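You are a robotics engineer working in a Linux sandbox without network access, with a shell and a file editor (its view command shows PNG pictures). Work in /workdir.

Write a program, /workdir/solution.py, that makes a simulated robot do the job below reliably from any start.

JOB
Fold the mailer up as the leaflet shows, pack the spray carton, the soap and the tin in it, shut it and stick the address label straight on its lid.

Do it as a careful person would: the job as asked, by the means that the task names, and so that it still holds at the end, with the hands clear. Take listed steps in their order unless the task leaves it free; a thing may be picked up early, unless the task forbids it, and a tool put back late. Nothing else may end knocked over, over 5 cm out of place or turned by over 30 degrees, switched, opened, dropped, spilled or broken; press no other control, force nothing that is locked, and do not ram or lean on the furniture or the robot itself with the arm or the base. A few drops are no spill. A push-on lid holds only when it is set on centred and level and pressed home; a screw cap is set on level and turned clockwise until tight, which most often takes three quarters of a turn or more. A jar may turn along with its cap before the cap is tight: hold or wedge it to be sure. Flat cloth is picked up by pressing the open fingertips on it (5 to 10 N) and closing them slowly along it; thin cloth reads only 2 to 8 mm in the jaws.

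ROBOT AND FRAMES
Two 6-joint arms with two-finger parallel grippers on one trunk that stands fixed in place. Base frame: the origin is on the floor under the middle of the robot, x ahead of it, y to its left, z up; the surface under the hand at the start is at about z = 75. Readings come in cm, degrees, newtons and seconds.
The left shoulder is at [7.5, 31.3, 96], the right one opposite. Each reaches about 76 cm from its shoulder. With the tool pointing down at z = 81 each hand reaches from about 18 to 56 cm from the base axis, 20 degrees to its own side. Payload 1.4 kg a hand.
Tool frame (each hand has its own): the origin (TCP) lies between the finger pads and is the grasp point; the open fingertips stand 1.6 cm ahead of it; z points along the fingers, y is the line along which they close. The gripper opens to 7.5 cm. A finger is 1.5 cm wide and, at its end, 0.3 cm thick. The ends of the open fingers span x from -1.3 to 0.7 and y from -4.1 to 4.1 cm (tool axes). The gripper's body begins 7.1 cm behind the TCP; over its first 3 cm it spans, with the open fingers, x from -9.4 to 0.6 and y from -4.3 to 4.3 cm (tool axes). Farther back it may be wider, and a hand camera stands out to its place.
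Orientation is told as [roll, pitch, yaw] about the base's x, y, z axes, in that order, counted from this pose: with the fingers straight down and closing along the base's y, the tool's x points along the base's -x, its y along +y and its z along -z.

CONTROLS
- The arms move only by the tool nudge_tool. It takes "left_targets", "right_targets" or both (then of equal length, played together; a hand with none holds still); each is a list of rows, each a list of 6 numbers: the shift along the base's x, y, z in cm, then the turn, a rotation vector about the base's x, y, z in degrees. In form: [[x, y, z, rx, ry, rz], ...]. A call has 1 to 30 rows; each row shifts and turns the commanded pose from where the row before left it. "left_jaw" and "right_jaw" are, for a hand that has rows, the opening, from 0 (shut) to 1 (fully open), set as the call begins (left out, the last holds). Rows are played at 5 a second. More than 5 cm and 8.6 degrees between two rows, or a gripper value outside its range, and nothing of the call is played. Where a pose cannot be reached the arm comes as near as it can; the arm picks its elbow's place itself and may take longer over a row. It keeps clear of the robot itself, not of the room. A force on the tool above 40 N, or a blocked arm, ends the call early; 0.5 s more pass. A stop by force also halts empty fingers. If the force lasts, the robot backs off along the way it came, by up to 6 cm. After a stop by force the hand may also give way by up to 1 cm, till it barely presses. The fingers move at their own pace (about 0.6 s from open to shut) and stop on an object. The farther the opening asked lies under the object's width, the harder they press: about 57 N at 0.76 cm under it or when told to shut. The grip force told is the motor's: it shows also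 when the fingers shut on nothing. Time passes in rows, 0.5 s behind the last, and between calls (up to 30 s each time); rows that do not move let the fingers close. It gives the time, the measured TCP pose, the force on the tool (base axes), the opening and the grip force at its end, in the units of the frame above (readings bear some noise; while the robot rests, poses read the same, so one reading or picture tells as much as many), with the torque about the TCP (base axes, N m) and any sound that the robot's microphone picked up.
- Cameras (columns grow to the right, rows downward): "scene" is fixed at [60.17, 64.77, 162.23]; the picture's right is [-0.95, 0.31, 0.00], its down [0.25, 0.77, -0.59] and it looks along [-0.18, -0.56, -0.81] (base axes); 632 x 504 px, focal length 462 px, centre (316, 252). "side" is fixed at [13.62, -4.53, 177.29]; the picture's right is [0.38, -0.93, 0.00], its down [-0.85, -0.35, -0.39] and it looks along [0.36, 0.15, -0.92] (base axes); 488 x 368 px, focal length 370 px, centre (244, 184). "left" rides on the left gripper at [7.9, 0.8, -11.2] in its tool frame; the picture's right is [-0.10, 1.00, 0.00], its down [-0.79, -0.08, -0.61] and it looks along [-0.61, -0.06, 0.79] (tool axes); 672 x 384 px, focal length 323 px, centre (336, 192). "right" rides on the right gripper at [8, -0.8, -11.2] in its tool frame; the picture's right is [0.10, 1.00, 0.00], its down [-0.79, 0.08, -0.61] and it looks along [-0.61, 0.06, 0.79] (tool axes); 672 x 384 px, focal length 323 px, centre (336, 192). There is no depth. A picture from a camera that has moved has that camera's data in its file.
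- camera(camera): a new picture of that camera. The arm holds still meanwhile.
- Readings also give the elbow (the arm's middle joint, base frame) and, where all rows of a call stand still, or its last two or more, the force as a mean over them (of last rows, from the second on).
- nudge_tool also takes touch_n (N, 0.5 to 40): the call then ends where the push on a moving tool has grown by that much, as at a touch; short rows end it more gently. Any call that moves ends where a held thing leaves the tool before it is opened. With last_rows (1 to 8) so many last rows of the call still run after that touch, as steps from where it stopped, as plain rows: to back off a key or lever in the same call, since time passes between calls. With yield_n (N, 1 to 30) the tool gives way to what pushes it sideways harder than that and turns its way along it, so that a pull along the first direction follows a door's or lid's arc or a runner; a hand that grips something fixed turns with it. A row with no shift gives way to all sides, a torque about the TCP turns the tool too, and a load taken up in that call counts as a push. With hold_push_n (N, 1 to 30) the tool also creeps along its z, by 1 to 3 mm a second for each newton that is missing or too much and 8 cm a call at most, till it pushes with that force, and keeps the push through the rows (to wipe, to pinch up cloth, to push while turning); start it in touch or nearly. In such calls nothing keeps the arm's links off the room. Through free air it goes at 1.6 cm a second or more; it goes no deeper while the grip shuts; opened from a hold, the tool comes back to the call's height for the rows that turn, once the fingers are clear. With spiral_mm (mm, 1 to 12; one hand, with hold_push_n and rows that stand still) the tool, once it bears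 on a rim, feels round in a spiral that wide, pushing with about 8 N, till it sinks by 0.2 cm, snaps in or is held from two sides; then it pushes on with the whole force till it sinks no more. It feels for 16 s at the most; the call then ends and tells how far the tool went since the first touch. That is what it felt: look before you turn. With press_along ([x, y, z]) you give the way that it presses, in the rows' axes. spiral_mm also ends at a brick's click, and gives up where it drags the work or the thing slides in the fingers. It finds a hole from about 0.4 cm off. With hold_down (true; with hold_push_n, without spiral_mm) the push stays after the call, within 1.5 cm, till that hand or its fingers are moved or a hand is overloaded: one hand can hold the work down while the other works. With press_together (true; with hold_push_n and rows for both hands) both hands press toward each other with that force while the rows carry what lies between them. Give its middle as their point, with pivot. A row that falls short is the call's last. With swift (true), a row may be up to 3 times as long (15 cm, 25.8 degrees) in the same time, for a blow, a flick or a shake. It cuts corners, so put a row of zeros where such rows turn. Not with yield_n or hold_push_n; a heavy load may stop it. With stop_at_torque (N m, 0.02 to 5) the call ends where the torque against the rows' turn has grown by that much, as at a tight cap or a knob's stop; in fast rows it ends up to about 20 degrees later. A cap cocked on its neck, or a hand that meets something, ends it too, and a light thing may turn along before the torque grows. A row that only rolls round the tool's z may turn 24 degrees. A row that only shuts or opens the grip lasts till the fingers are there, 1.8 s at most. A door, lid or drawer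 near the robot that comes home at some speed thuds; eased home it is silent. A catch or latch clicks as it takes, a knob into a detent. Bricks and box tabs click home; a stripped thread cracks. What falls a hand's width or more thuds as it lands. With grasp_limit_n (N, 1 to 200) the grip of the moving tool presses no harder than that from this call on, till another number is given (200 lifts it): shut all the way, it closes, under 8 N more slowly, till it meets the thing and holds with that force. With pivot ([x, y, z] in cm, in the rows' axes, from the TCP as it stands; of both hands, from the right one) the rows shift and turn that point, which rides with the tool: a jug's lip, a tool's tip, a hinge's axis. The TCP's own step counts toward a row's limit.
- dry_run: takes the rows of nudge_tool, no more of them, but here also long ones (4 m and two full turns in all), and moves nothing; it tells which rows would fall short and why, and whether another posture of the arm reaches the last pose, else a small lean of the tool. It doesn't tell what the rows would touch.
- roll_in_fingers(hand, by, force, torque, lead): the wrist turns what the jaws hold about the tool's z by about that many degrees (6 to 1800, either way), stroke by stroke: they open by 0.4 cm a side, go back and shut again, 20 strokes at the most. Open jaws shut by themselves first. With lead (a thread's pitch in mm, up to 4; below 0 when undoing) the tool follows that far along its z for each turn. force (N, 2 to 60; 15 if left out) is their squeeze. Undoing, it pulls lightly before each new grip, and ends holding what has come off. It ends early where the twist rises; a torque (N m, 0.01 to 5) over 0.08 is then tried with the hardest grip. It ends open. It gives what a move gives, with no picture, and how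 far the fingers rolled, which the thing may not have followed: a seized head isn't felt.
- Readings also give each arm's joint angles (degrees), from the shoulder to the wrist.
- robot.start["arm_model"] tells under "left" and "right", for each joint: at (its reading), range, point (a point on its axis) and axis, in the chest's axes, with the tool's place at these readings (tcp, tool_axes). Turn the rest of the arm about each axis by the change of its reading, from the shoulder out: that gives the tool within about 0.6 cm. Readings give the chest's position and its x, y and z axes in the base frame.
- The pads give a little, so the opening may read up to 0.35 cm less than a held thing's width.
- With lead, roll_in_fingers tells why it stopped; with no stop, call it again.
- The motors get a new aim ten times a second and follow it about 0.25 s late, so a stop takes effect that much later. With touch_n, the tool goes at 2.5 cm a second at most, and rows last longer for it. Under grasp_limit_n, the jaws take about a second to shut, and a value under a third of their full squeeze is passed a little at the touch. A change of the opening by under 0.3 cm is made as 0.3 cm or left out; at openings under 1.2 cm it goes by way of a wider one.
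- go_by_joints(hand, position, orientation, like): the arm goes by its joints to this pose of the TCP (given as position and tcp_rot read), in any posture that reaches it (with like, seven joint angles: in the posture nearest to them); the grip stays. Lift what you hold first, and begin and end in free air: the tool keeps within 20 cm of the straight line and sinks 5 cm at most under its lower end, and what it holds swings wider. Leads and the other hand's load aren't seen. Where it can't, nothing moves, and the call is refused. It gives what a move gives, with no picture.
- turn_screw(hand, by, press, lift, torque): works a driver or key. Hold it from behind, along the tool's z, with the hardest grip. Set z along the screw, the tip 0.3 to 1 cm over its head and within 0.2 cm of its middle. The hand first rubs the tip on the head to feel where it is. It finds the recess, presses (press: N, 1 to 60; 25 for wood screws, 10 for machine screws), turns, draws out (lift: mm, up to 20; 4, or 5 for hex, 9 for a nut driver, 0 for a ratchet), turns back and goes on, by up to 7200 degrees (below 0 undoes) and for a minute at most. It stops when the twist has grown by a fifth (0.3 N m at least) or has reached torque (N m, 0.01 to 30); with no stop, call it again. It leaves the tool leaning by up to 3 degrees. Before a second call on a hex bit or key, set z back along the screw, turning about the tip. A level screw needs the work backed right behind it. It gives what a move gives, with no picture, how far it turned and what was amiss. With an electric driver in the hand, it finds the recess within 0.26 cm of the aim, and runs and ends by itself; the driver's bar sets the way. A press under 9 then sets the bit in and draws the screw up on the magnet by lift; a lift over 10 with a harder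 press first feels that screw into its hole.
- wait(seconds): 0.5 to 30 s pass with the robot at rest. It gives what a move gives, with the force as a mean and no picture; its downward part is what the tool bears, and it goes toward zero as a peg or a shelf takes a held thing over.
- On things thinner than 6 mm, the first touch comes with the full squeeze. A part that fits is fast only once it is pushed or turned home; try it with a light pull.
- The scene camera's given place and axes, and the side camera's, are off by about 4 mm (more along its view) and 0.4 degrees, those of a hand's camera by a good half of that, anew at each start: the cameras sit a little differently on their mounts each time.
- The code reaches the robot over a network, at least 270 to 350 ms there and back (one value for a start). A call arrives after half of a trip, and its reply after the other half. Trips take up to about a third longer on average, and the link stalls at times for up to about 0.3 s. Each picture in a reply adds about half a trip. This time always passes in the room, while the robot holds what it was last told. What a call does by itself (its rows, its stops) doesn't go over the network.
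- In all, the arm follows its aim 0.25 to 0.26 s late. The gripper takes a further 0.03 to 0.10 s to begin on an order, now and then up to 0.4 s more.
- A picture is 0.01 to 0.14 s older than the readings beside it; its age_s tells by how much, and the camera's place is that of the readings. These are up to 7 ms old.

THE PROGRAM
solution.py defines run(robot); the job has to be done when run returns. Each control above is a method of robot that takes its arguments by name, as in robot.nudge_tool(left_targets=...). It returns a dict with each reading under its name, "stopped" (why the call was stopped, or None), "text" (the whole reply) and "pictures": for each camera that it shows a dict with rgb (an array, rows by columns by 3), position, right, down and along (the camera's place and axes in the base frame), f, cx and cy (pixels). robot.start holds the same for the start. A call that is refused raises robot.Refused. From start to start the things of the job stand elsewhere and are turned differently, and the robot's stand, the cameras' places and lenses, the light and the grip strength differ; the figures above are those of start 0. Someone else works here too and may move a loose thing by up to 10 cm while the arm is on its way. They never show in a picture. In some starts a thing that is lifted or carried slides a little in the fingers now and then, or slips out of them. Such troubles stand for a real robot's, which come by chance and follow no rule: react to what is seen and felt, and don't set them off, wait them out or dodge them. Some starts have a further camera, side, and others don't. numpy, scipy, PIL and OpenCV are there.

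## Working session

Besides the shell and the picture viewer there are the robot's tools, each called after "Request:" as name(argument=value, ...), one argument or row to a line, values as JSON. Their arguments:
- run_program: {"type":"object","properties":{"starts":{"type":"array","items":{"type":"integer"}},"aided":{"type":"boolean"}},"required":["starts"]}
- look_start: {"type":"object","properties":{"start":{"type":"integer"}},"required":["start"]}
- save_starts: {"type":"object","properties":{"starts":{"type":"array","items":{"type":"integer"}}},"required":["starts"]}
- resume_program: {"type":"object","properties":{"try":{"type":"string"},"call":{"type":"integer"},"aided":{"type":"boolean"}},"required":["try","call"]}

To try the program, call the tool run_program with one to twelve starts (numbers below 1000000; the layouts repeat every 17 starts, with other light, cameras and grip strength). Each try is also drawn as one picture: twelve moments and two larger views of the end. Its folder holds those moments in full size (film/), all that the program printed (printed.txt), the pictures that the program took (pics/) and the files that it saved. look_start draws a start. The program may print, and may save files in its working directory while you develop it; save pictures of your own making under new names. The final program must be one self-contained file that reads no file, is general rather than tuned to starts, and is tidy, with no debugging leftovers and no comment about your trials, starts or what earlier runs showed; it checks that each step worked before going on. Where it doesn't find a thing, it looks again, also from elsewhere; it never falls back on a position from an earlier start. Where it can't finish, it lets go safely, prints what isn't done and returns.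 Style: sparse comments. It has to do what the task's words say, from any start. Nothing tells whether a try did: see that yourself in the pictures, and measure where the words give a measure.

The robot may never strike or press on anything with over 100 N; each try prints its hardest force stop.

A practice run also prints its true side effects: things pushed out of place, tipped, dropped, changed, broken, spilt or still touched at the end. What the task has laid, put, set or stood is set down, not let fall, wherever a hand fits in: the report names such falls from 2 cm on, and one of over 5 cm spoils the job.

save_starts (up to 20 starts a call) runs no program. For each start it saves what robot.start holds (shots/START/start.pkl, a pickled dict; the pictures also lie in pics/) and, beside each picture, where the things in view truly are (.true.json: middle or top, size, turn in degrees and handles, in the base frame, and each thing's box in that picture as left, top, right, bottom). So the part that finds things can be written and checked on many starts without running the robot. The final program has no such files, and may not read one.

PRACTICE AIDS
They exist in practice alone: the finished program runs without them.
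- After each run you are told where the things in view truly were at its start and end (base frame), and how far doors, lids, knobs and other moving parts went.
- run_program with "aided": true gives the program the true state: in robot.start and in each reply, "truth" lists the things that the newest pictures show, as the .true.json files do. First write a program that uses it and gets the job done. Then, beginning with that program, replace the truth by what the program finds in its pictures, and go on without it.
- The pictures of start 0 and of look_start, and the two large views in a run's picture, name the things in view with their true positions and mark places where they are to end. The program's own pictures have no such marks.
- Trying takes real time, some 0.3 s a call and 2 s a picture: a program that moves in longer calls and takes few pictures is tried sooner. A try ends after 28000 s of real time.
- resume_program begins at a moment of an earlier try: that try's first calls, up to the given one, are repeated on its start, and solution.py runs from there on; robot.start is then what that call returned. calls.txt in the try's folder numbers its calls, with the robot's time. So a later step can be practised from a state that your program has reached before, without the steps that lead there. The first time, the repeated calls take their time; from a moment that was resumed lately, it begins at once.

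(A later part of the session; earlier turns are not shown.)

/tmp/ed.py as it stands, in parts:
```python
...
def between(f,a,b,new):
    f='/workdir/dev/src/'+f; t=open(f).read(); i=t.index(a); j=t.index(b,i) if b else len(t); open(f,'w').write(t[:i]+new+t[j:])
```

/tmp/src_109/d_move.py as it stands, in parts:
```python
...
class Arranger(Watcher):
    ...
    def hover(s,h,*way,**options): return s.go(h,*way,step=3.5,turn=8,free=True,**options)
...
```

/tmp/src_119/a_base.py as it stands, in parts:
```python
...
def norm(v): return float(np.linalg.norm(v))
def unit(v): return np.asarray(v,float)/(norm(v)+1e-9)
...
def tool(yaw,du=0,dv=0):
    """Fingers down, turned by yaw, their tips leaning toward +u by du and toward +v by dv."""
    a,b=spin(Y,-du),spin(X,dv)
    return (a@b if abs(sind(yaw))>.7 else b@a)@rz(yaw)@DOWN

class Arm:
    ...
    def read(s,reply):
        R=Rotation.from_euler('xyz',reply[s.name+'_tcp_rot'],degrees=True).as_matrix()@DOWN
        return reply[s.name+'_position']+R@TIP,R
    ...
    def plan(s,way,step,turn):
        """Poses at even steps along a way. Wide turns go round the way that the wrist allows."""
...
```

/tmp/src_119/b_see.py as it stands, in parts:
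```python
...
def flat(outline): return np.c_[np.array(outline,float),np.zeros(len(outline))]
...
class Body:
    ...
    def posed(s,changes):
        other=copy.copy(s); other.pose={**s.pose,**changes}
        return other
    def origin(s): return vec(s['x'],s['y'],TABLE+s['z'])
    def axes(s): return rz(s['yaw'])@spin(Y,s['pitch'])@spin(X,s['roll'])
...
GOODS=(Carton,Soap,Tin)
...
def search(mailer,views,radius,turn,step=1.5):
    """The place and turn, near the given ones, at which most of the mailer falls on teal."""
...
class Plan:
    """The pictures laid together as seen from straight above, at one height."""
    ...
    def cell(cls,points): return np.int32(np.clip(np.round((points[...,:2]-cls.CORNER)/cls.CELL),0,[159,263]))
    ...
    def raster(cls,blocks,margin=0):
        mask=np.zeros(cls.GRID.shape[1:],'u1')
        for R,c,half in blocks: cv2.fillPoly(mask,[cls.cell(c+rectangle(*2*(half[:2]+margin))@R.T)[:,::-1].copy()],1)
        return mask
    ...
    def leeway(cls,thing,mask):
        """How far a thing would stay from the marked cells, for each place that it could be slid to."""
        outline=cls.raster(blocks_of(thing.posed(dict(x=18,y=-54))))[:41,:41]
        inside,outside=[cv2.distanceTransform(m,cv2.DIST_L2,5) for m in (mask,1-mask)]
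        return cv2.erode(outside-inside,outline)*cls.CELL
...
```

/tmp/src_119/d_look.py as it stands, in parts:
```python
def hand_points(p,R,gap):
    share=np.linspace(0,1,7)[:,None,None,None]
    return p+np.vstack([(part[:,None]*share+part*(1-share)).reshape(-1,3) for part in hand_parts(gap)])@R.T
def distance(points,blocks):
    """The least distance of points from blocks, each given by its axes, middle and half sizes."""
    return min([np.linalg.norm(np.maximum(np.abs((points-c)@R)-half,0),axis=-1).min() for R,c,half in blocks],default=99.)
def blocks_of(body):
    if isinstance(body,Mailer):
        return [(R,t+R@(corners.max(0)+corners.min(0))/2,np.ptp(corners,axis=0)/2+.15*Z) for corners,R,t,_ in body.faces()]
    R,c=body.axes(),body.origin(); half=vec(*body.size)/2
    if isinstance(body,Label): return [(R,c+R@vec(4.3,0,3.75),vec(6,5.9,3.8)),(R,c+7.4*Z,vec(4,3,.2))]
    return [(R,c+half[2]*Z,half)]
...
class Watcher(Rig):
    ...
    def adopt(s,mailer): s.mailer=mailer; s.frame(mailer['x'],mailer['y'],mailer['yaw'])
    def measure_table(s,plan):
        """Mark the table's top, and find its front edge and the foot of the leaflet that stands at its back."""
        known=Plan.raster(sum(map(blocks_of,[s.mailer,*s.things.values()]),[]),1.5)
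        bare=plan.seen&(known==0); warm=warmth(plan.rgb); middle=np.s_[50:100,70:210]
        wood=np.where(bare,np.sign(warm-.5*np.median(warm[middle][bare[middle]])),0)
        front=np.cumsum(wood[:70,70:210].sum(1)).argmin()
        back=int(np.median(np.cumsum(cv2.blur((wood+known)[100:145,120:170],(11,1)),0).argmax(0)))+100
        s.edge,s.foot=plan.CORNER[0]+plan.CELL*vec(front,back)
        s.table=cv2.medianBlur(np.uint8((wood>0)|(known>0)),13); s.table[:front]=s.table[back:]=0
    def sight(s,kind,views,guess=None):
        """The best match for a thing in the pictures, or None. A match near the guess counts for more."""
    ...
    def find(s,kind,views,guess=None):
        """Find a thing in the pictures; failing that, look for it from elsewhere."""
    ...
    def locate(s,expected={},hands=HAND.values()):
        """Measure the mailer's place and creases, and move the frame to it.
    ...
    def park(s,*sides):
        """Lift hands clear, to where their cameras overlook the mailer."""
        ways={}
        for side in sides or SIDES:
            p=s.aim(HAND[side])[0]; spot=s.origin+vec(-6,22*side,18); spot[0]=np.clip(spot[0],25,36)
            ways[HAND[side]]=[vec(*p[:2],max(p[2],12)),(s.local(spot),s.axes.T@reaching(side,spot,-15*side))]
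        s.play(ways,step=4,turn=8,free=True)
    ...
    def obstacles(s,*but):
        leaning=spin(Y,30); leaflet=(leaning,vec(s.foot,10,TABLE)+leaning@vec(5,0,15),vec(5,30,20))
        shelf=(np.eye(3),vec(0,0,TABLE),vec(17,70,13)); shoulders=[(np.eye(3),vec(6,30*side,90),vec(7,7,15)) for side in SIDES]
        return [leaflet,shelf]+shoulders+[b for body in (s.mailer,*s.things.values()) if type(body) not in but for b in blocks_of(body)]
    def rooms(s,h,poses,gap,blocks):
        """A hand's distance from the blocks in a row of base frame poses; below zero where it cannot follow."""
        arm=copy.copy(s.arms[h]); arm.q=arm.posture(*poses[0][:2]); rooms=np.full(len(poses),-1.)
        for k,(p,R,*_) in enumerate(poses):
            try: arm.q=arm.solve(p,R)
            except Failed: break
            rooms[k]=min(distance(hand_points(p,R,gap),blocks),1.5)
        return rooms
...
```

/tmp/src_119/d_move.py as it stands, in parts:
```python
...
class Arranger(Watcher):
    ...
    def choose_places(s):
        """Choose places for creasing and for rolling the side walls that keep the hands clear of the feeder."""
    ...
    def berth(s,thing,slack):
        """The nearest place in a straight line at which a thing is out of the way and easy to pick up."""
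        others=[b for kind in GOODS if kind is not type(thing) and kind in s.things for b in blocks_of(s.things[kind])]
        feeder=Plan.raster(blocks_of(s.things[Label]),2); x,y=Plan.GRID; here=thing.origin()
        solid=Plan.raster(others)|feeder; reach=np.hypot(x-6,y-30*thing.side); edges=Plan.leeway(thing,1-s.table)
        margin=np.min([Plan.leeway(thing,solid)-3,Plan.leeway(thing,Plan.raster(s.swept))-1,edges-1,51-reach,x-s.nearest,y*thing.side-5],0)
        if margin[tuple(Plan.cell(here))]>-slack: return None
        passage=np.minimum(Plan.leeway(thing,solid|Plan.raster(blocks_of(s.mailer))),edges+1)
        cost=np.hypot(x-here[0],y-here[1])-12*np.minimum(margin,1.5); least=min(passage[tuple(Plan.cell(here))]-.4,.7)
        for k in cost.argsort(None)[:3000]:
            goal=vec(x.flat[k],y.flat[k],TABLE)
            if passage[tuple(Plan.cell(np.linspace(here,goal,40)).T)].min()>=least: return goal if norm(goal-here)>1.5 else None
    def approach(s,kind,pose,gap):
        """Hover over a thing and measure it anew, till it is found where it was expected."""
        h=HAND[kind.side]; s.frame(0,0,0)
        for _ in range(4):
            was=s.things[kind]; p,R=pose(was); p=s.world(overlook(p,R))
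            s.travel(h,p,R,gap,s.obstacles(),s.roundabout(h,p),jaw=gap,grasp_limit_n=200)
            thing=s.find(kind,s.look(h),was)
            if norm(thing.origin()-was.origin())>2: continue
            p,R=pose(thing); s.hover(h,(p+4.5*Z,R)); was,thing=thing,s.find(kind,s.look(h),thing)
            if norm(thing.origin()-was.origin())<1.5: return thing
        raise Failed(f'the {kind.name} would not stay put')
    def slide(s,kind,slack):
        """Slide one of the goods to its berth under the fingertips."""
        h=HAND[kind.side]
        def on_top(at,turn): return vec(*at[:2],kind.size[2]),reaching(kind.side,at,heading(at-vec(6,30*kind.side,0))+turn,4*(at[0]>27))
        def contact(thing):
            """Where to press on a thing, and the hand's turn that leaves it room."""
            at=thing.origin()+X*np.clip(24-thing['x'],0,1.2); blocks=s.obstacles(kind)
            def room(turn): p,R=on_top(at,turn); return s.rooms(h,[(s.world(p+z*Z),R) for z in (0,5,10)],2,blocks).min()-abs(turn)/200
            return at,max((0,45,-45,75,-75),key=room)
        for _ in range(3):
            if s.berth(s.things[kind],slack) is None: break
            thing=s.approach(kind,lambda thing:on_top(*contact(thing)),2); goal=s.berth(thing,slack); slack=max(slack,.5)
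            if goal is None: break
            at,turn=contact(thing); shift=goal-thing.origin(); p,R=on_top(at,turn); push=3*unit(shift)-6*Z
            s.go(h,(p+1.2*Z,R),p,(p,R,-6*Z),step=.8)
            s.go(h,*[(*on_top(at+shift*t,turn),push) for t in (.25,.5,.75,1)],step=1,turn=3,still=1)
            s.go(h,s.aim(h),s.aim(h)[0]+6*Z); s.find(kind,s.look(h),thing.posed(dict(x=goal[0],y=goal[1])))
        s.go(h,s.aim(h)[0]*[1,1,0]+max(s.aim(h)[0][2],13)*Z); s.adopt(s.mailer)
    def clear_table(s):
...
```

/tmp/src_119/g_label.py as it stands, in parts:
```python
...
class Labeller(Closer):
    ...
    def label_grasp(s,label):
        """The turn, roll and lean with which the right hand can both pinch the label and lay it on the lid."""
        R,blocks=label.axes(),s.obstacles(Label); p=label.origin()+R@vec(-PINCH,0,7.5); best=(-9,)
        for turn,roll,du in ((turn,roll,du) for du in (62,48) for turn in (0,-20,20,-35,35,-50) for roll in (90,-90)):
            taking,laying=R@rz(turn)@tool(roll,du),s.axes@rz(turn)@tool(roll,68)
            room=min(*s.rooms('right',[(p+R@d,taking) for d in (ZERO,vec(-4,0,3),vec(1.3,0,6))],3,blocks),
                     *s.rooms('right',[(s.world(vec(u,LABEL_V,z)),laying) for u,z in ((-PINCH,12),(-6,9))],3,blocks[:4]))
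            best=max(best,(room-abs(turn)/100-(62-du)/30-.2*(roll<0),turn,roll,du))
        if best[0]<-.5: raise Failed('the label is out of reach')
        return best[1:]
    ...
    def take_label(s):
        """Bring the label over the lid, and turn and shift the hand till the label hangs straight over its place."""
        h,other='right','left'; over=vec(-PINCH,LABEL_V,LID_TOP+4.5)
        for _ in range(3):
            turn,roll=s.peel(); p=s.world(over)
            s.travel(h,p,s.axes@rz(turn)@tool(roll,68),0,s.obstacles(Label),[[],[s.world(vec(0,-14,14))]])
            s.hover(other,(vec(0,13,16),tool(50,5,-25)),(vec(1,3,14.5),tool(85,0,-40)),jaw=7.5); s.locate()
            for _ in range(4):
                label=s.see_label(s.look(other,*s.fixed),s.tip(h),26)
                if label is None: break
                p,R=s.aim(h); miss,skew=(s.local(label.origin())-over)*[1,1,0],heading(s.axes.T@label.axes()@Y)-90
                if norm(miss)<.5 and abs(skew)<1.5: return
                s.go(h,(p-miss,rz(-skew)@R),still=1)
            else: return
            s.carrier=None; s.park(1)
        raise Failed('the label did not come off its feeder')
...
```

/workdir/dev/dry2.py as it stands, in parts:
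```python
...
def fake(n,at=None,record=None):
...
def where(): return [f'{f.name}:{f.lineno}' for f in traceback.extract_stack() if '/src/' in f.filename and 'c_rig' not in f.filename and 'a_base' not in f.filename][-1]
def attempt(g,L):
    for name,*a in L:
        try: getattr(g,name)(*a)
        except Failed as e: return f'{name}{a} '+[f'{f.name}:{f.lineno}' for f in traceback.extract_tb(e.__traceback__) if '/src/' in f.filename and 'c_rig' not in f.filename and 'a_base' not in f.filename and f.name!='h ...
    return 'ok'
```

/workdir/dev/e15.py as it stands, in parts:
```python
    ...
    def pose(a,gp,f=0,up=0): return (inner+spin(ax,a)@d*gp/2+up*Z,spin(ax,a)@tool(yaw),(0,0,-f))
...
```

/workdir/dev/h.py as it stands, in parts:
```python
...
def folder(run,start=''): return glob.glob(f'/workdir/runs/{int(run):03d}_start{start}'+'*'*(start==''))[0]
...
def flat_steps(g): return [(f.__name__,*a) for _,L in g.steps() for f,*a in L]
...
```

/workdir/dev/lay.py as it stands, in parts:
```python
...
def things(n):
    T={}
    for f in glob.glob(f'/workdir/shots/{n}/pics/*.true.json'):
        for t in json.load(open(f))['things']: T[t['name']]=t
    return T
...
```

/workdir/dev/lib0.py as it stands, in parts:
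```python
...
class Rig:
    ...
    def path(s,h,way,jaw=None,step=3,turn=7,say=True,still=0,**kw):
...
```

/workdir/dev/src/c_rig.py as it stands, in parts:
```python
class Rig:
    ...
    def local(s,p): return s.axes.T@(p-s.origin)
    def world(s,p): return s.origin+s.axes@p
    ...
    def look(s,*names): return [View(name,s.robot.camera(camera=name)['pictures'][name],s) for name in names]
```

View /tmp/a.png

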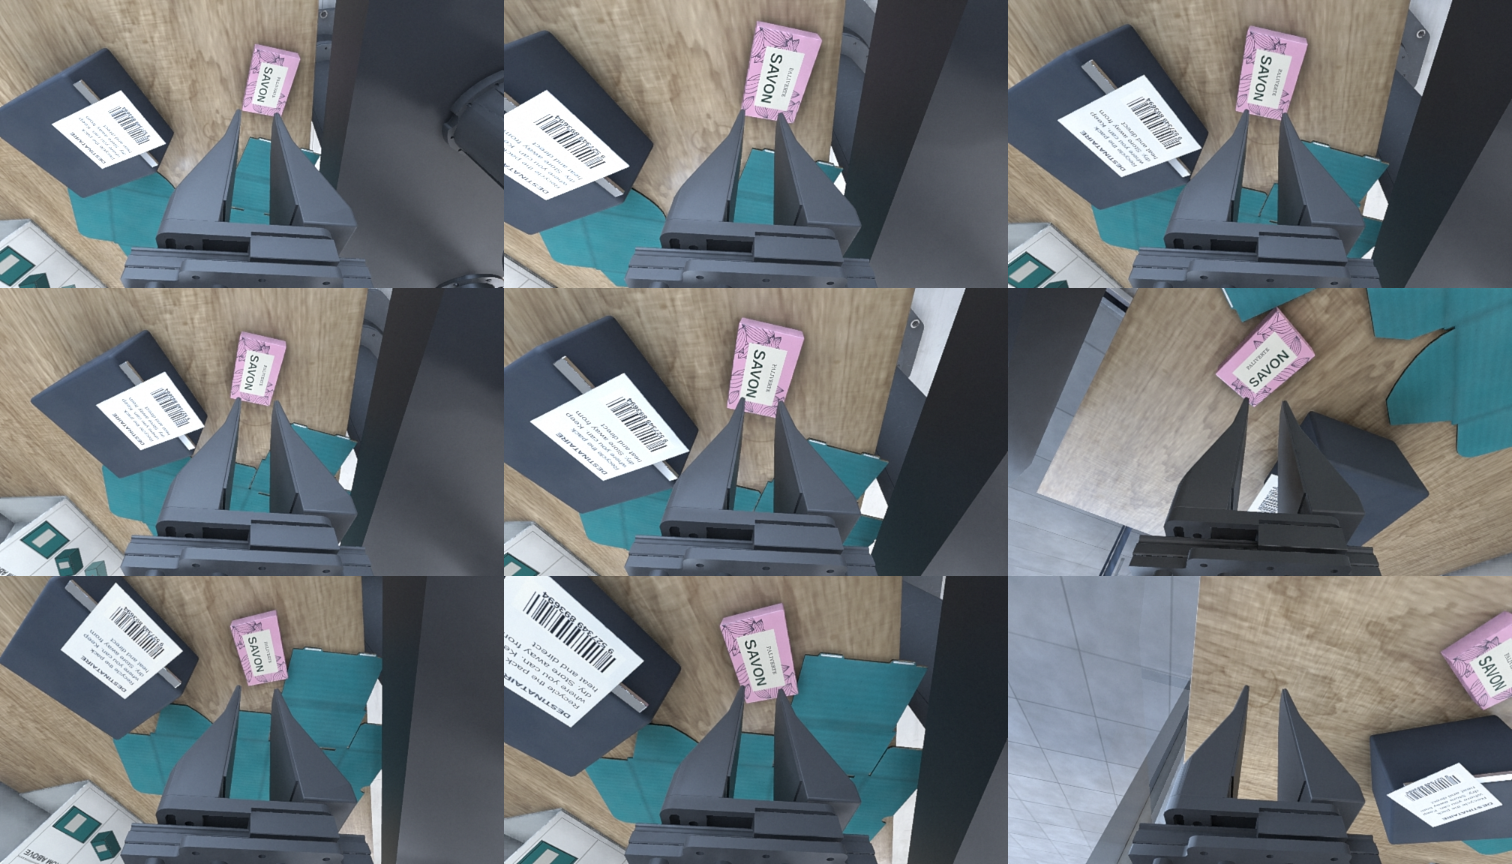

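```bash
cd /workdir; sed -n '/^class Plan/,$p' dev/src/b_see.py; cat > /tmp/b1.py <<'E'
import sys,pickle; sys.path.insert(0,'/workdir/dev'); import h,numpy as np,cv2
M=h.M; globals().update({k:v for k,v in vars(M).items() if not k.startswith('__')})
H=pickle.load(open(h.folder(120,197)+'/hist.pkl','rb')); g=H[20][1]; g.choose_places(); g.nearest=29
print(g.creasing,g.rolling,g.edge,g.foot)
ims=[]
for pos in((21.6,-29,73),(27.2,-29,71),(27,-22,85)):
    thing=g.things[Soap].posed(dict(x=pos[0],y=pos[1],yaw=pos[2])); s=g
    others=[b for kind in GOODS if kind is not type(thing) and kind in s.things for b in blocks_of(s.things[kind])]
    feeder=Plan.raster(blocks_of(s.things[Label]),2); x,y=Plan.GRID; here=thing.origin()
    solid=Plan.raster(others)|feeder; reach=np.hypot(x-6,y-30*thing.side); edges=Plan.leeway(thing,1-s.table)
    margin=np.min([Plan.leeway(thing,solid)-3,Plan.leeway(thing,Plan.raster(s.swept))-1,edges-1,51-reach,x-s.nearest,y*thing.side-5],0)
    goal=g.berth(thing,0); print(goal,margin[tuple(Plan.cell(here))],goal is not None and margin[tuple(Plan.cell(goal))])
    im=np.dstack([np.clip(128+margin*30,0,255),solid*200+Plan.raster(blocks_of(s.mailer))*100,(1-s.table)*200]).astype('u1'); im[margin>0]=255
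    im[tuple(Plan.cell(here))]=(0,255,255)
    ims.append(cv2.resize(im[::-1,::-1],None,fx=2,fy=2,interpolation=0))
cv2.imwrite('/tmp/a.png',np.vstack(ims))
E
python3 /tmp/b1.py
```

```text
class Plan:
    """The pictures laid together as seen from straight above, at one height."""
    CORNER,CELL=vec(8,-64),.5
    GRID=CORNER[:,None,None]+CELL*np.mgrid[:160,:264]
    def __init__(s,views,height):
        x,y=s.GRID; points=np.dstack([x,y,0*x+TABLE+height])
        total,weights=np.zeros((*x.shape,3),'f4')+1e-9*np.float32(WOOD),np.zeros(x.shape,'f4')+1e-9
        for v in views:
            pixels,depth=v.project(points); ray=np.linalg.norm(points-v.position,axis=-1)
            weight=(v.lookup(v.robot,points)==0)*((v.position[2]-TABLE-height)/ray)**4/np.maximum(ray,25)**1.5
            total+=weight[...,None]*sample(v.rgb,pixels); weights+=weight
        s.rgb=total/weights[...,None]; s.seen=weights>1e-6
    @classmethod
    def cell(cls,points): return np.int32(np.clip(np.round((points[...,:2]-cls.CORNER)/cls.CELL),0,[159,263]))
    @classmethod
    def around(cls,p,radius): return np.hypot(cls.GRID[0]-p[0],cls.GRID[1]-p[1])<radius
    @classmethod
    def raster(cls,blocks,margin=0):
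        mask=np.zeros(cls.GRID.shape[1:],'u1')
        for R,c,half in blocks: cv2.fillPoly(mask,[cls.cell(c+rectangle(*2*(half[:2]+margin))@R.T)[:,::-1].copy()],1)
        return mask
    @classmethod
    def leeway(cls,thing,mask):
        """How far a thing would stay from the marked cells, for each place that it could be slid to."""
        outline=cls.raster(blocks_of(thing.posed(dict(x=18,y=-54))))[:41,:41]
        inside,outside=[cv2.distanceTransform(m,cv2.DIST_L2,5) for m in (mask,1-mask)]
        return cv2.erode(outside-inside,outline)*cls.CELL
    def spot(s,kind,areas,ground=WOOD):
        """For each area of the plan, the pose in it that looks most like a kind of thing, and how much so."""
        def traits(rgb): return np.float32(np.dstack([kind.matte*np.log(rgb.mean(-1)+15),warmth(rgb),3*pinkness(rgb)]))
        image=traits(s.rgb); n=int((np.abs(kind.looks[0][0]).max()+1.5)/s.CELL); scores=[]
        for yaw in kind.turns:
            model=np.zeros((8*n+4,8*n+4,3),'f4')+np.float32(ground); window=np.zeros(model.shape[:2],'u1')
            for outline,colour in kind.looks:
                corners=np.int32(8*(4*(outline@rz(yaw).T)[:,1::-1]/s.CELL+4*n+1.5))
                cv2.fillPoly(model,[corners],colour,shift=3); cv2.fillPoly(window,[corners],1,shift=3)
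            model=traits(cv2.GaussianBlur(cv2.resize(model,(2*n+1,2*n+1),interpolation=cv2.INTER_AREA),(0,0),.6))
            window=cv2.dilate(window[2::4,2::4],np.ones((7,7),'u1')).astype('f4'); window/=window.sum()
            model-=(model*window[...,None]).sum((0,1))
            shared=sum(cv2.filter2D(image[...,c],-1,model[...,c]*window) for c in range(3))
            spread=cv2.filter2D((image**2).sum(-1),-1,window)-(cv2.filter2D(image,-1,window)**2).sum(-1)
            scores.append(s.seen*2*shared/(spread+((model**2).sum(-1)*window).sum()))
        spots=[]
        for area in areas:
            score=np.array(scores)*area; k,i,j=np.unravel_index(score.argmax(),score.shape)
            spots.append((kind(x=s.GRID[0,i,j],y=s.GRID[1,i,j],yaw=kind.turns[k]),score[k,i,j]))
        return spots
(np.float64(34.5), 12) (41.5, 18) 16.5 65.0
[ 26. -29.  75.] -7.5 -3.0
[ 27. -22.  75.] -4.0 -2.0
[ 33. -49.  75.] -2.5 1.6968998908996582
```

View /tmp/a.png

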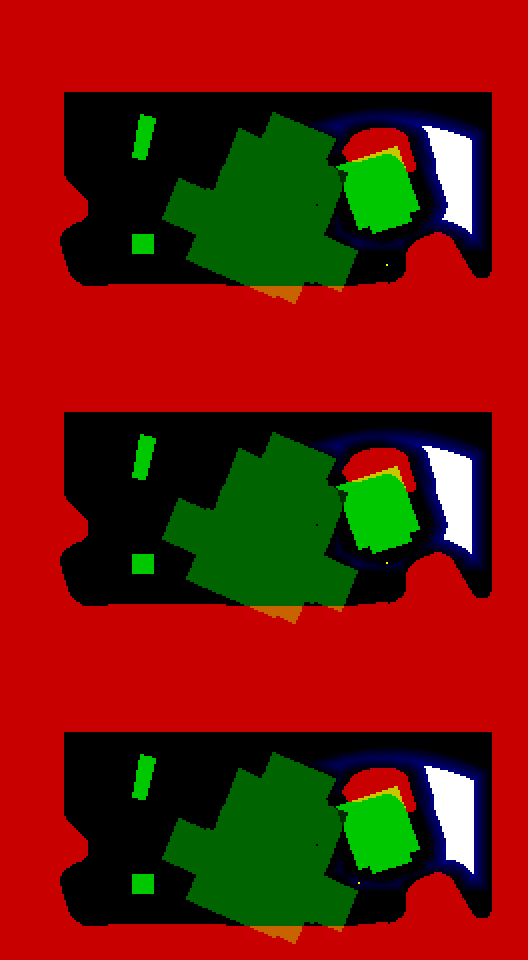

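```bash
cd /workdir; cat > /tmp/b2.py <<'E'
import sys,pickle,glob; sys.path.insert(0,'/workdir/dev'); import h,numpy as np,cv2
M=h.M; globals().update({k:v for k,v in vars(M).items() if not k.startswith('__')})
ims=[];out={}
for d in sorted(glob.glob('/workdir/runs/11[1-9]_*')+glob.glob('/workdir/runs/120_*'),key=lambda d:int(d.split('start')[1])%17):
    try: H=pickle.load(open(d+'/hist.pkl','rb'))
    except: continue
    k=sorted(H)
    if k[0]: continue
    g=H[k[1]][1]; n=int(d.split('start')[1]); t=g.table
    rows=t.any(1); frac=t[rows].mean(0); ys=Plan.GRID[1,0][frac>.4]
    out.setdefault(n%17,[]).append(f'{n}:{ys.min():.0f}..{ys.max():.0f},{g.edge:.0f}..{g.foot:.0f}')
    im=(t[::-1,::-1]*200).astype('u1').copy()[10:]; cv2.putText(im,f'{n%17}:{n}',(100,20),0,.5,255); ims.append(cv2.resize(im,(198,112)))
for k,v in out.items(): print(k,*v)
while len(ims)%7: ims.append(ims[0]*0)
cv2.imwrite('/tmp/a.png',np.vstack([np.hstack(ims[i:i+7]) for i in range(0,len(ims),7)]))
E
python3 /tmp/b2.py; cat > /tmp/l2.py <<'E'
import sys,pickle,glob,re; sys.path.insert(0,'/workdir/dev'); import h,numpy as np
M=h.M; globals().update({k:v for k,v in vars(M).items() if not k.startswith('__')})
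from scipy.spatial import cKDTree as T
for d in sorted(glob.glob('/workdir/runs/11[1-9]_*')+glob.glob('/workdir/runs/120_*'),key=lambda d:int(d.split('start')[1])%17):
    try: H=pickle.load(open(d+'/hist.pkl','rb')); n=int(re.search(r'== stick_label call (\d+)',open(d+'/o.txt').read())[1])
    except: continue
    g=H[n][1]; print(int(d.split('start')[1])%17,g.label_grasp(g.things[Label]),end=';')
print()
for turn in (0,20,35,-20,-35,-50):
  for roll in (90,-90):
    r=T(hand_points(vec(-PINCH,LABEL_V,LID_TOP+4.5),rz(turn)@tool(roll,68),0)); r2=T(hand_points(vec(-PINCH,LABEL_V,LID_TOP+.4),rz(turn)@tool(roll,68),0))
    print(turn,roll,[round(r.query(hand_points(p,R,7.5))[0].min(),1) for p,R in((vec(0,13,16),tool(50,5,-25)),(vec(1,3,14.5),tool(85,0,-40)))],[round(r2.query(hand_points(p,R,0))[0].min(),1) for p,R in((vec(2,6,19),tool(85,0,-40)),(vec(2,6,22),tool(0,5,-20)),(vec(2.3,4,16),tool(-90,0,-35)),(vec(2.3,-1.9,7.2),tool(-90,0,-35)))])
E
python3 /tmp/l2.py
```

```text
0 85:-50..56,26..74 119:-50..57,26..74 153:-50..56,26..74
1 120:-64..42,26..75 154:-64..42,26..75 171:-64..41,26..76 86:-58..41,26..76 205:-64..42,26..75
2 155:-60..47,26..74 121:-60..46,26..74
3 122:-46..62,22..71 156:-45..62,22..71
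4 106:-50..56,22..70 157:-50..56,22..69 191:-50..56,21..69
5 90:-50..56,16..66 107:-50..56,16..65 175:-50..57,16..65 192:-50..56,16..65
6 125:-51..56,16..64 176:-50..56,16..64 193:-50..56,16..64
7 126:-50..56,26..74 177:-49..56,26..74 194:-50..56,26..75
8 161:-60..46,26..75
9 162:-50..56,16..65 111:-50..56,16..65 179:-50..56,16..65 196:-50..57,16..65
10 112:-56..52,16..65 180:-55..52,16..66 95:-56..52,16..64 197:-55..52,16..65
11 96:-56..51,16..64 113:-56..51,16..64 181:-56..51,16..64 130:-56..51,16..64 198:-56..52,16..65
12 114:-56..51,14..60 182:-56..52,15..60 165:-55..52,14..60 97:-56..51,14..60 199:-51..52,16..60
13 132:-59..46,26..74 183:-60..47,26..74 200:-64..46,26..74
14 184:-60..46,22..70 99:-60..46,22..70 116:-50..48,21..69
15 117:-60..46,26..74 185:-60..46,26..74 100:-60..46,26..74 202:-60..48,26..74
16 186:-46..62,21..70 203:-46..62,22..70
0 (-20, 90, 62);0 (-20, 90, 62);0 (-20, 90, 62);1 (-20, 90, 62);1 (-20, 90, 62);1 (-20, 90, 62);1 (-20, 90, 62);1 (-20, 90, 62);2 (0, 90, 62);2 (0, 90, 62);3 (0, 90, 62);3 (0, 90, 62);4 (0, 90, 62);4 (0, 90, 62);4 (0, 90, 62);5 (-20, 90, 62);5 (-20, 90, 62);5 (-20, 90, 62);5 (-20, 90, 62);6 (20, -90, 62);6 (0, 90, 48);7 (-20, 90, 62);7 (-20, 90, 62);7 (-20, 90, 62);8 (0, 90, 62);9 (0, 90, 62);9 (0, 90, 62);9 (0, 90, 62);9 (0, 90, 62);10 (20, -90, 62);10 (20, -90, 62);10 (20, -90, 62);11 (-35, 90, 62);11 (20, -90, 62);11 (-35, 90, 62);12 (-20, 90, 62);12 (-20, 90, 62);12 (-20, 90, 62);12 (-20, 90, 62);13 (0, 90, 62);13 (0, 90, 62);13 (-20, 90, 62);14 (0, 90, 62);14 (0, 90, 62);15 (0, 90, 62);15 (0, 90, 62);15 (0, 90, 62);15 (0, 90, 62);16 (0, 90, 62);16 (0, 90, 62);
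0 90 [np.float64(9.5), np.float64(3.1)] [np.float64(11.5), np.float64(12.8), np.float64(10.0), np.float64(4.3)]
0 -90 [np.float64(12.1), np.float64(4.7)] [np.float64(13.7), np.float64(14.7), np.float64(10.8), np.float64(4.3)]
20 90 [np.float64(12.9), np.float64(4.2)] [np.float64(13.5), np.float64(14.9), np.float64(10.8), np.float64(4.3)]
20 -90 [np.float64(14.1), np.float64(5.0)] [np.float64(14.1), np.float64(15.8), np.float64(11.0), np.float64(4.3)]
35 90 [np.float64(14.2), np.float64(4.8)] [np.float64(14.1), np.float64(16.0), np.float64(11.1), np.float64(4.2)]
35 -90 [np.float64(14.2), np.float64(5.1)] [np.float64(14.3), np.float64(16.3), np.float64(11.1), np.float64(4.2)]
-20 90 [np.float64(6.2), np.float64(0.4)] [np.float64(8.1), np.float64(10.4), np.float64(8.0), np.float64(4.1)]
-20 -90 [np.float64(7.4), np.float64(4.0)] [np.float64(11.4), np.float64(13.4), np.float64(10.4), np.float64(4.2)]
-35 90 [np.float64(4.0), np.float64(0.1)] [np.float64(5.9), np.float64(8.8), np.float64(6.0), np.float64(2.8)]
-35 -90 [np.float64(3.7), np.float64(0.7)] [np.float64(8.3), np.float64(12.1), np.float64(9.7), np.float64(4.1)]
-50 90 [np.float64(2.1), np.float64(0.1)] [np.float64(4.4), np.float64(7.7), np.float64(4.3), np.float64(1.1)]
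-50 -90 [np.float64(0.3), np.float64(0.2)] [np.float64(5.6), np.float64(10.5), np.float64(7.4), np.float64(1.8)]
```

View /tmp/a.png

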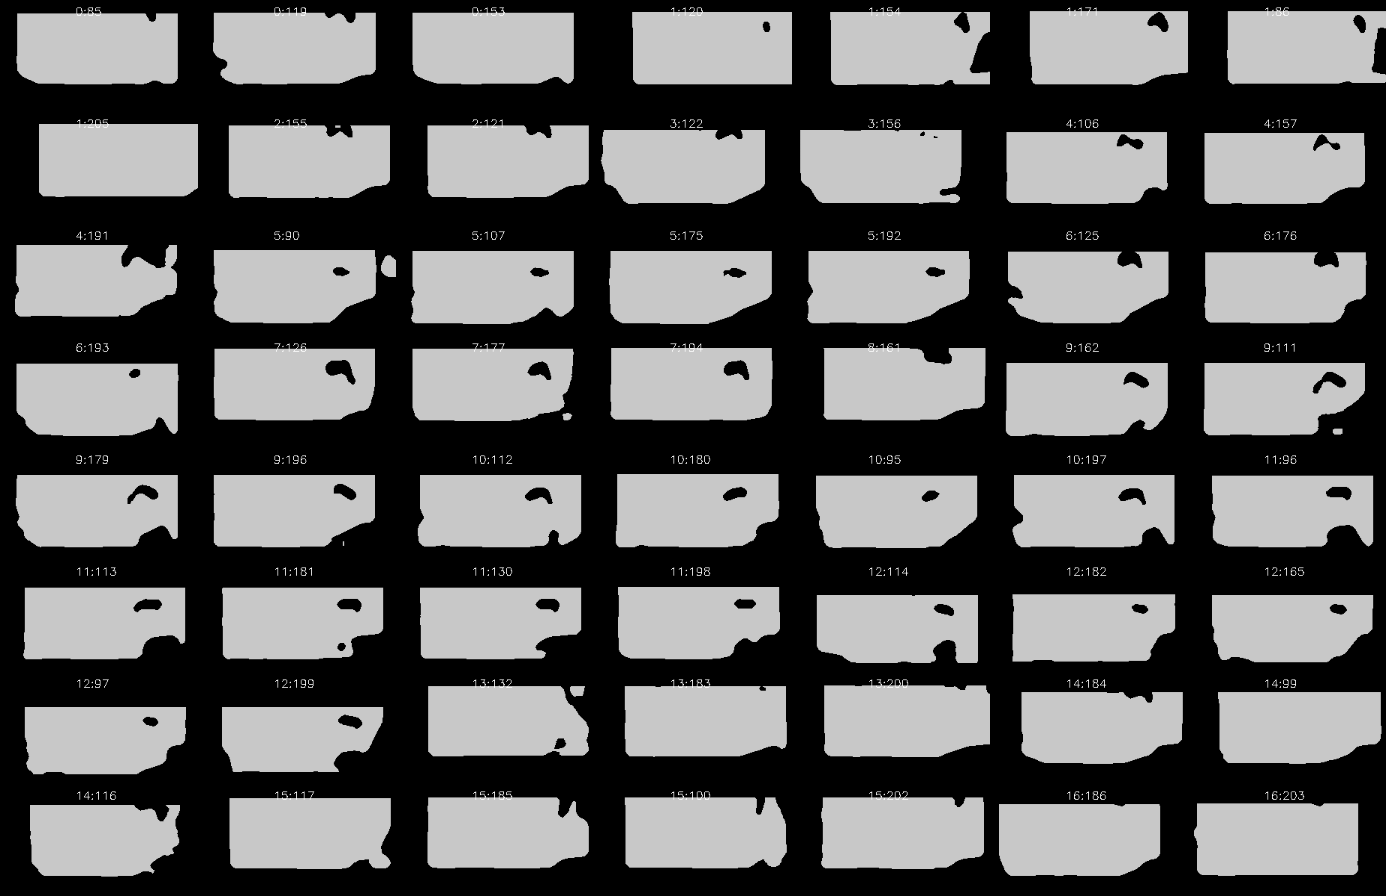

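```bash
cd /workdir; cat > /tmp/l3.py <<'E'
import sys,pickle,glob,re; sys.path.insert(0,'/workdir/dev'); import h,numpy as np
M=h.M; globals().update({k:v for k,v in vars(M).items() if not k.startswith('__')})
from scipy.spatial import cKDTree as T
d=h.folder(120,199); H=pickle.load(open(d+'/hist.pkl','rb')); n=int(re.search(r'== take_label call (\d+)',open(d+'/o.txt').read())[1]); g=H[n][1]
over=vec(-PINCH,LABEL_V,LID_TOP+4.5)
for share in (0.6,.8,1):
 for turn in (0,-20,-35,-50):
  for roll in (90,-90):
    Q=rz(min(turn,0)*share); r=T(hand_points(over,rz(turn)@tool(roll,68),0)); r2=T(hand_points(over-4.1*Z,rz(turn)@tool(roll,68),0))
    way=[(over+Q@(p-over),Q@R) for p,R in((vec(0,13,16),tool(50,5,-25)),(vec(1,3,14.5),tool(85,0,-40)))]
    def at(u,z=0,v=0): return vec(u,LABEL_V+v,LID_TOP+z)
    way2=[(at(2,8,12),way[-1][1]),(at(2,8,15),tool(0,5,-20)),(at(2.3,6,9),tool(-90,0,-35)),(at(2.3,5,3),tool(-90,0,-35)),(at(2.3),tool(-90,0,-35))]
    arm=copy.copy(g.arms['left']); out=[]
    for w,tree,gap in((way,r,7.5),(way2,r2,0)):
        poses=arm.plan([(g.world(p),g.axes@R,ZERO) for p,R in w],2,8); arm.goal=poses[-1][:2]
        out+=[min(tree.query(hand_points(g.local(p),g.axes.T@R,gap))[0].min() for p,R,_ in poses),g.rooms('left',poses,gap,g.obstacles(Mailer)).min()]
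    print(share,turn,roll,np.round(out,1))
E
python3 /tmp/l3.py
```

```text
0.6 0 90 [3.1 1.5 4.3 1.5]
0.6 0 -90 [4.7 1.5 4.3 1.5]
0.6 -20 90 [2.5 1.5 4.1 1.5]
0.6 -20 -90 [4.5 1.5 4.2 1.5]
0.6 -35 90 [1.5 1.5 2.8 1.5]
0.6 -35 -90 [3.3 1.5 4.1 1.5]
0.6 -50 90 [0.4 1.5 0.9 1.5]
0.6 -50 -90 [0.4 1.5 1.8 1.5]
0.8 0 90 [3.1 1.5 4.3 1.5]
0.8 0 -90 [4.7 1.5 4.3 1.5]
0.8 -20 90 [2.8 1.5 4.1 1.5]
0.8 -20 -90 [4.6 1.5 4.2 1.5]
0.8 -35 90 [2.6 1.5 2.8 1.5]
0.8 -35 -90 [3.2 1.5 4.1 1.5]
0.8 -50 90 [ 1.5 -1.   0.9 -1. ]
0.8 -50 -90 [ 0.2 -1.   1.8 -1. ]
1 0 90 [3.1 1.5 4.3 1.5]
1 0 -90 [4.7 1.5 4.3 1.5]
1 -20 90 [3.1 1.5 4.1 1.5]
1 -20 -90 [4.7 1.5 4.2 1.5]
1 -35 90 [ 3.1 -1.   2.8  1.5]
1 -35 -90 [ 3.2 -1.   4.1  1.5]
1 -50 90 [ 1.  -1.   0.9 -1. ]
1 -50 -90 [ 0.2 -1.   1.8 -1. ]
```

```bash
cd /workdir; cat > /tmp/e2.py <<'E'
import sys; sys.path.insert(0,'/tmp'); from ed import *
sub('g_label.py',"(0,-20,20,-35,35,-50)","(0,-20,20,-35,35)")
sub('g_label.py',"""            s.hover(other,(vec(0,13,16),tool(50,5,-25)),(vec(1,3,14.5),tool(85,0,-40)),jaw=7.5); s.locate()
""","""            aside=rz(.7*min(turn,0)); outlooks=(vec(2.7,15,4.3),tool(50,5,-25)),(vec(3.7,4.9,2.8),tool(85,0,-40))
            s.hover(other,*[(over+aside@d,aside@R) for d,R in outlooks],jaw=7.5); s.locate()
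""")
sub('d_look.py',"""        s.table=cv2.medianBlur(np.uint8((wood>0)|(known>0)),13); s.table[:front]=s.table[back:]=0
""","""        width=np.cumsum(((wood>0)|(known>0))[front:back].mean(0)-.5)
        s.table[:]=0; s.table[front:back,width.argmin()+1:width.argmax()+1]=1
""")
between('d_move.py',"        passage=np.minimum(","    def approach",'''        clearance=cv2.distanceTransform(1-feeder,cv2.DIST_L2,5)*Plan.CELL-3
        limits=Plan.leeway(thing,solid),Plan.leeway(thing,Plan.raster(blocks_of(s.mailer))),edges+1,clearance
        passable=np.all([limit>=min(limit[tuple(Plan.cell(here))]-.4,.7) for limit in limits],0)
        cost=np.hypot(x-here[0],y-here[1])-12*np.minimum(margin,1.5)
        for k in cost.argsort(None)[:3000]:
            goal=vec(x.flat[k],y.flat[k],TABLE)
            if passable[tuple(Plan.cell(np.linspace(here,goal,40)).T)].all(): return goal if norm(goal-here)>1.5 else None
''')
between('d_move.py',"        def contact(thing):","        s.go(h,s.aim(h)[0]*[1,1,0]+max",'''        def course(thing):
            """Where to press on a thing, the hand's turn that leaves it room all the way, and how far to slide it."""
            at=thing.origin()+X*np.clip(24-thing['x'],0,1.2); blocks=s.obstacles(kind); goal=s.berth(thing,slack)
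            shift=ZERO if goal is None else goal-thing.origin()
            def rooms(turn):
                poses=[on_top(at+shift*t,turn) for t in np.linspace(0,1,9)]; p,R=poses[0]
                return np.minimum.accumulate(s.rooms(h,[(s.world(p),R) for p,R in [(p+10*Z,R),(p+5*Z,R)]+poses],2,blocks))[2:]
            turn=max((0,45,-45,75,-75),key=lambda turn:rooms(turn).mean()-abs(turn)/200)
            return at,turn,shift*(rooms(turn)[1:]>.4).mean()
        for _ in range(3):
            if s.berth(s.things[kind],slack) is None: break
            thing=s.approach(kind,lambda thing:on_top(*course(thing)[:2]),2); at,turn,shift=course(thing); slack=max(slack,.5)
            if norm(shift)<1: break
            p,R=on_top(at,turn); push=3*unit(shift)-6*Z; x,y,_=thing.origin()+shift
            s.go(h,(p+1.2*Z,R),p,(p,R,-6*Z),step=.8)
            s.go(h,*[(*on_top(at+shift*t,turn),push) for t in (.25,.5,.75,1)],step=1,turn=3,still=1)
            s.go(h,s.aim(h),s.aim(h)[0]+6*Z); s.find(kind,s.look(h),thing.posed(dict(x=x,y=y)))
''')
E
python3 /tmp/e2.py; ls dev/*.py /tmp/t8b.py; cat dev/dry2.py | head -70; cat /tmp/t8b.py
```

```text
/tmp/t8b.py
dev/build.py
dev/calib.py
dev/dry.py
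dev/dry2.py
dev/e1.py
dev/e10.py
dev/e11.py
dev/e12.py
dev/e13.py
dev/e14.py
dev/e15.py
dev/e2.py
dev/e3.py
dev/e4.py
dev/e5.py
dev/e6.py
dev/e7.py
dev/e8.py
dev/e9.py
dev/errmodel.py
dev/h.py
dev/job.py
dev/job_old.py
dev/kin.py
dev/lay.py
dev/lib0.py
dev/lib1.py
dev/lib2.py
dev/model.py
dev/mont.py
dev/o.py
dev/reach.py
dev/rect.py
import sys; sys.path.insert(0,'/workdir/dev')
from h import *
from main import *
def fake(n,at=None,record=None):
    f=Fake(n); g=Job(f); p=true_pose(f.T); g.firm=set(); g.foot=80; g.edge=17; g.width=(-52,52); g.things={}
    for k in GOODS+(Label,):
        t=f.T[k.name]; g.things[k]=k(x=t['centre'][0],y=t['centre'][1],yaw=t['yaw']+90*(k==Label))
    g.adopt(Mailer(x=p['x'],y=p['y'],yaw=p['yaw']) if at is None else Mailer(x=at[0],y=at[1]))
    g.locate=lambda expected={},hands=None:g.adopt(g.mailer.posed({k:np.median(a) for k,a in expected.items()})) or g.mailer
    g.look=lambda *a:[]; g.find=lambda kind,*a,**k:g.things[kind]; g.pinch=lambda h,f=200:g.grip(h,0,f)>=0
    send=g.send
    def snd(**k): r=send(**k); g.heard+='click'; return r
    g.send=snd; perform=g.perform
    def perf(plans,options,*a):
        if record:
            for h,P in plans.items():
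                for p,R,F in P[::2]+P[-1:]: record(g,h,p,R,F,7.5*options.get(h+'_jaw',g.gap(h)/7.5))
        return perform(plans,options,*a)
    g.perform=perf; g.play({HAND[s]:[(g.local(vec(27,5+25*s,93)),tool(0))] for s in SIDES})
    return g
WORST={}
_solve=Arm.solve
def solve(a,p,R,tolerance=.15):
    if tolerance>1:
        q,miss=a.ik(p,R,a.q)
        if miss>.3: k=where(); WORST[k]=max(WORST.get(k,0),round(miss,1))
    return _solve(a,p,R,tolerance)
Arm.solve=solve
def where(): return [f'{f.name}:{f.lineno}' for f in traceback.extract_stack() if '/src/' in f.filename and 'c_rig' not in f.filename and 'a_base' not in f.filename][-1]
def attempt(g,L):
    for name,*a in L:
        try: getattr(g,name)(*a)
        except Failed as e: return f'{name}{a} '+[f'{f.name}:{f.lineno}' for f in traceback.extract_tb(e.__traceback__) if '/src/' in f.filename and 'c_rig' not in f.filename and 'a_base' not in f.filename and f.name!='hover'][-1]+f' {e}'
    return 'ok'
import sys; sys.path.insert(0,'/workdir/dev')
from dry2 import *
for n in map(int,sys.argv[1:] or range(17)):
    g=fake(n); g.table=np.ones((160,264),'u1'); g.table[:18]=0; g.foot=g.mailer['x']+36; g.find=lambda kind,v,guess:g.things.__setitem__(kind,guess) or guess
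    g.holds=lambda k:True; t0=time.time(); L=flat_steps(g); WORST.clear(); g.see_label=lambda v,p,pitch:Sticker(**dict(zip('xyz',g.world(p)-TABLE*Z)))
    worst={}; per=g.perform; g.stage='clear'; g.skip=[Mailer,*GOODS]
    def perf(plans,options,*a):
        for h,P in plans.items():
            free=any(f.name in('travel','park') for f in traceback.extract_stack())
            for p,R,F in P:
                pts=hand_points(p,R,min(g.gap(h),4)); d=distance(pts,g.obstacles(*g.skip) if free else g.obstacles()[:4]); k=g.stage+where()+str(int(np.argmin([distance(pts,[b]) for b in g.obstacles()[:4]]))) if d<.8 else 0; worst[k]=min(worst.get(k,9),round(d,1))
        return per(plans,options,*a)
    g.perform=perf
    r=attempt(g,L[1:3]); g.adopt(g.mailer.posed(dict(x=g.packing[0],y=g.packing[1],yaw=0,front=90,back=90,**{})));g.mailer.pose.update({(k,s):90 for k in('outer','top','inner','front ear','back ear') for s in SIDES})
    for st in L[14:]:
        g.stage=st[0][:5]+getattr(st[-1],'name',getattr(st[-1],'__name__',''))[:4]; g.skip=[st[1]] if st[0]=='pack' else [Label]*(st[0]=='stick_label')
        if r=='ok': r=attempt(g,[st])
    print(n,r,{k:float(v) for k,v in worst.items() if v<.8},WORST,round(time.time()-t0),flush=True)
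```

```bash
cd /workdir; cat > /tmp/b3.py <<'E'
import sys; sys.path.insert(0,'/workdir/dev')
from dry2 import *
from multiprocessing import Pool
D={}
for d in sorted(glob.glob('/workdir/runs/11[1-9]_*')+glob.glob('/workdir/runs/120_*')):
    n=int(d.split('start')[1])
    if os.path.exists(d+'/hist.pkl'): D.setdefault(n%17,[]).append(d)
def one(a):
    d,jit=a; n=int(d.split('start')[1]); H=pickle.load(open(d+'/hist.pkl','rb')); k=sorted(H)
    if k[0]: return ''
    o=H[k[1]][1]; g=fake(n%17); g.things=dict(o.things); g.adopt(o.mailer); g.edge,g.foot=o.edge,o.foot
    rows=o.table.any(1); w=np.cumsum(o.table[rows].mean(0)-.5); g.table=o.table*0; g.table[rows,w.argmin()+1:w.argmax()+1]=1
    rng=np.random.default_rng(n+jit)
    if jit:
        for kind in GOODS:
            for _ in range(50):
                t=g.things[kind]; t=t.posed(dict(x=t['x']+rng.uniform(-7,7),y=t['y']+rng.uniform(-7,7),yaw=t['yaw']+rng.uniform(-30,30)))
                B=[b for q in (g.mailer,*g.things.values()) if type(q) is not kind for b in blocks_of(q)]
                if Plan.leeway(t,Plan.raster(B)|(1-g.table))[tuple(Plan.cell(t.origin()))]>1.5: g.things[kind]=t; break
    log=[]
    def find(kind,v,guess):
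        if norm(guess.origin()-g.things[kind].origin())>.1: log.append(f"{kind.name[:2]}({g.things[kind]['x']:.0f},{g.things[kind]['y']:.0f})>({guess['x']:.0f},{guess['y']:.0f})")
        g.things[kind]=guess; return guess
    g.find=find; g.holds=lambda k:True; L=flat_steps(g); worst={}; per=g.perform
    def perf(plans,options,*a):
        for h,P in plans.items():
            for p,R,F in P:
                dd=distance(hand_points(p,R,g.gap(h)),g.obstacles()[:4]+blocks_of(g.things[Label])); kk=where(); worst[kk]=min(worst.get(kk,9),round(dd,1))
        return per(plans,options,*a)
    g.perform=perf
    r=attempt(g,L[1:2]); log.append('|'); bad=[kind.name for kind in GOODS if Plan.leeway(g.things[kind],Plan.raster(g.swept))[tuple(Plan.cell(g.things[kind].origin()))]<0]
    g.adopt(g.mailer.posed(dict(x=g.packing[0],y=g.packing[1],yaw=0,front=90,back=90)));g.mailer.pose.update({(k,s):90 for k in('outer','top','inner','front ear','back ear') for s in SIDES}); g.park()
    if r=='ok': r=attempt(g,L[14:17])
    return f"{n%17}:{n} {r} {' '.join(log)} {({k:float(v) for k,v in worst.items() if v<.6}) or ''} {bad or ''}"
jit=int(sys.argv[1])
with Pool(8) as P:
    for r in P.imap(one,[(d,jit) for k in sorted(D) for d in D[k][-int(sys.argv[2]):]]): print(r,flush=True)
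E
nproc; time python3 /tmp/b3.py 0 2
```

```text
2
0:119 ok so(40,-22)>(38,-32) |  
0:153 ok so(40,-23)>(38,-32) |  
1:171 ok sp(42,31)>(50,34) ti(64,30)>(56,27) |  
1:205 ok sp(42,31)>(50,35) ti(64,30)>(56,27) |  
2:121 ok so(41,-21)>(42,-32) ti(61,26)>(55,27) |  
2:155 ok so(41,-21)>(41,-31) ti(61,27)>(56,28) |  
3:122 ok so(31,-19)>(30,-24) ti(30,31)>(30,40) | so(30,-24)>(34,-24) ti(30,40)>(34,40)  
3:156 ok so(31,-19)>(30,-24) ti(29,32)>(30,40) | so(30,-24)>(34,-24) ti(30,40)>(34,40)  
4:157 ok sp(48,46)>(53,46) so(35,-27)>(32,-27) ti(64,22)>(56,34) |  
4:191 ok sp(48,46)>(53,46) so(35,-27)>(32,-28) ti(64,22)>(56,34) |  
5:175 ok sp(38,47)>(31,49) ti(48,31)>(54,34) | sp(31,49)>(34,49)  
5:192 ok sp(39,47)>(31,49) so(27,-19)>(27,-16) ti(49,31)>(54,34) | sp(31,49)>(34,49) so(27,-16)>(32,-12)  ['soap']
6:176 ok sp(53,29)>(56,36) so(32,-28)>(30,-35) ti(49,40)>(52,47) | so(30,-35)>(34,-40)  
6:193 ok sp(53,30)>(56,36) so(32,-28)>(30,-35) ti(49,41)>(52,47) | so(30,-35)>(34,-40)  
7:177 ok sp(45,42)>(52,44) so(35,-20)>(30,-22) ti(59,29)>(57,30) | so(30,-22)>(34,-13)  
7:194 ok sp(46,42)>(52,44) so(35,-21)>(31,-23) ti(60,29)>(57,30) | so(31,-23)>(34,-13)  
8:161 ok sp(59,26)>(56,30) ti(43,31)>(43,38) |  
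9:179 ok sp(59,37)>(55,37) so(49,-12)>(54,-16) ti(40,35)>(40,48) |  
9:196 ok sp(59,37)>(55,37) so(49,-11)>(54,-16) ti(40,36)>(40,48) |  
10:180 ok sp(53,32)>(55,40) so(22,-29)>(30,-43) ti(27,32)>(30,44) | so(30,-43)>(34,-45) ti(30,44)>(34,44)  
10:197 ok sp(53,32)>(56,32) so(22,-29)>(30,-44) ti(27,32)>(30,44) | so(30,-44)>(34,-46) ti(30,44)>(34,44)  
11:181 ok sp(47,42)>(54,44) so(23,-21)>(30,-50) ti(49,27)>(56,34) | so(30,-50)>(34,-50)  
11:198 ok sp(48,42)>(54,44) so(23,-21)>(30,-48) ti(49,27)>(56,34) | so(30,-48)>(34,-48)  
12:182 ok sp(37,26)>(49,44) so(50,-15)>(54,-16) ti(36,42)>(36,46) |  
12:199 ok sp(37,26)>(49,44) so(50,-15)>(54,-16) ti(36,42)>(36,46) |  
13:183 ok sp(43,30)>(49,36) so(67,-25)>(56,-23) ti(62,21)>(55,27) |  
13:200 ok sp(43,30)>(50,36) so(67,-25)>(56,-24) ti(62,21)>(55,27) |  
14:116 ok ti(60,28)>(56,26) |  
14:184 ok ti(60,28)>(56,26) |  
15:185 ok ti(62,20)>(55,27) |  
15:202 ok ti(62,21)>(55,27) |  
16:186 ok so(45,-19)>(44,-24) ti(46,38)>(48,42) | sp(30,49)>(34,50)  
16:203 ok so(46,-19)>(44,-24) ti(46,38)>(48,42) | sp(30,49)>(34,50)  
real	4m41.976s
user	9m14.344s
sys	0m1.738s
```

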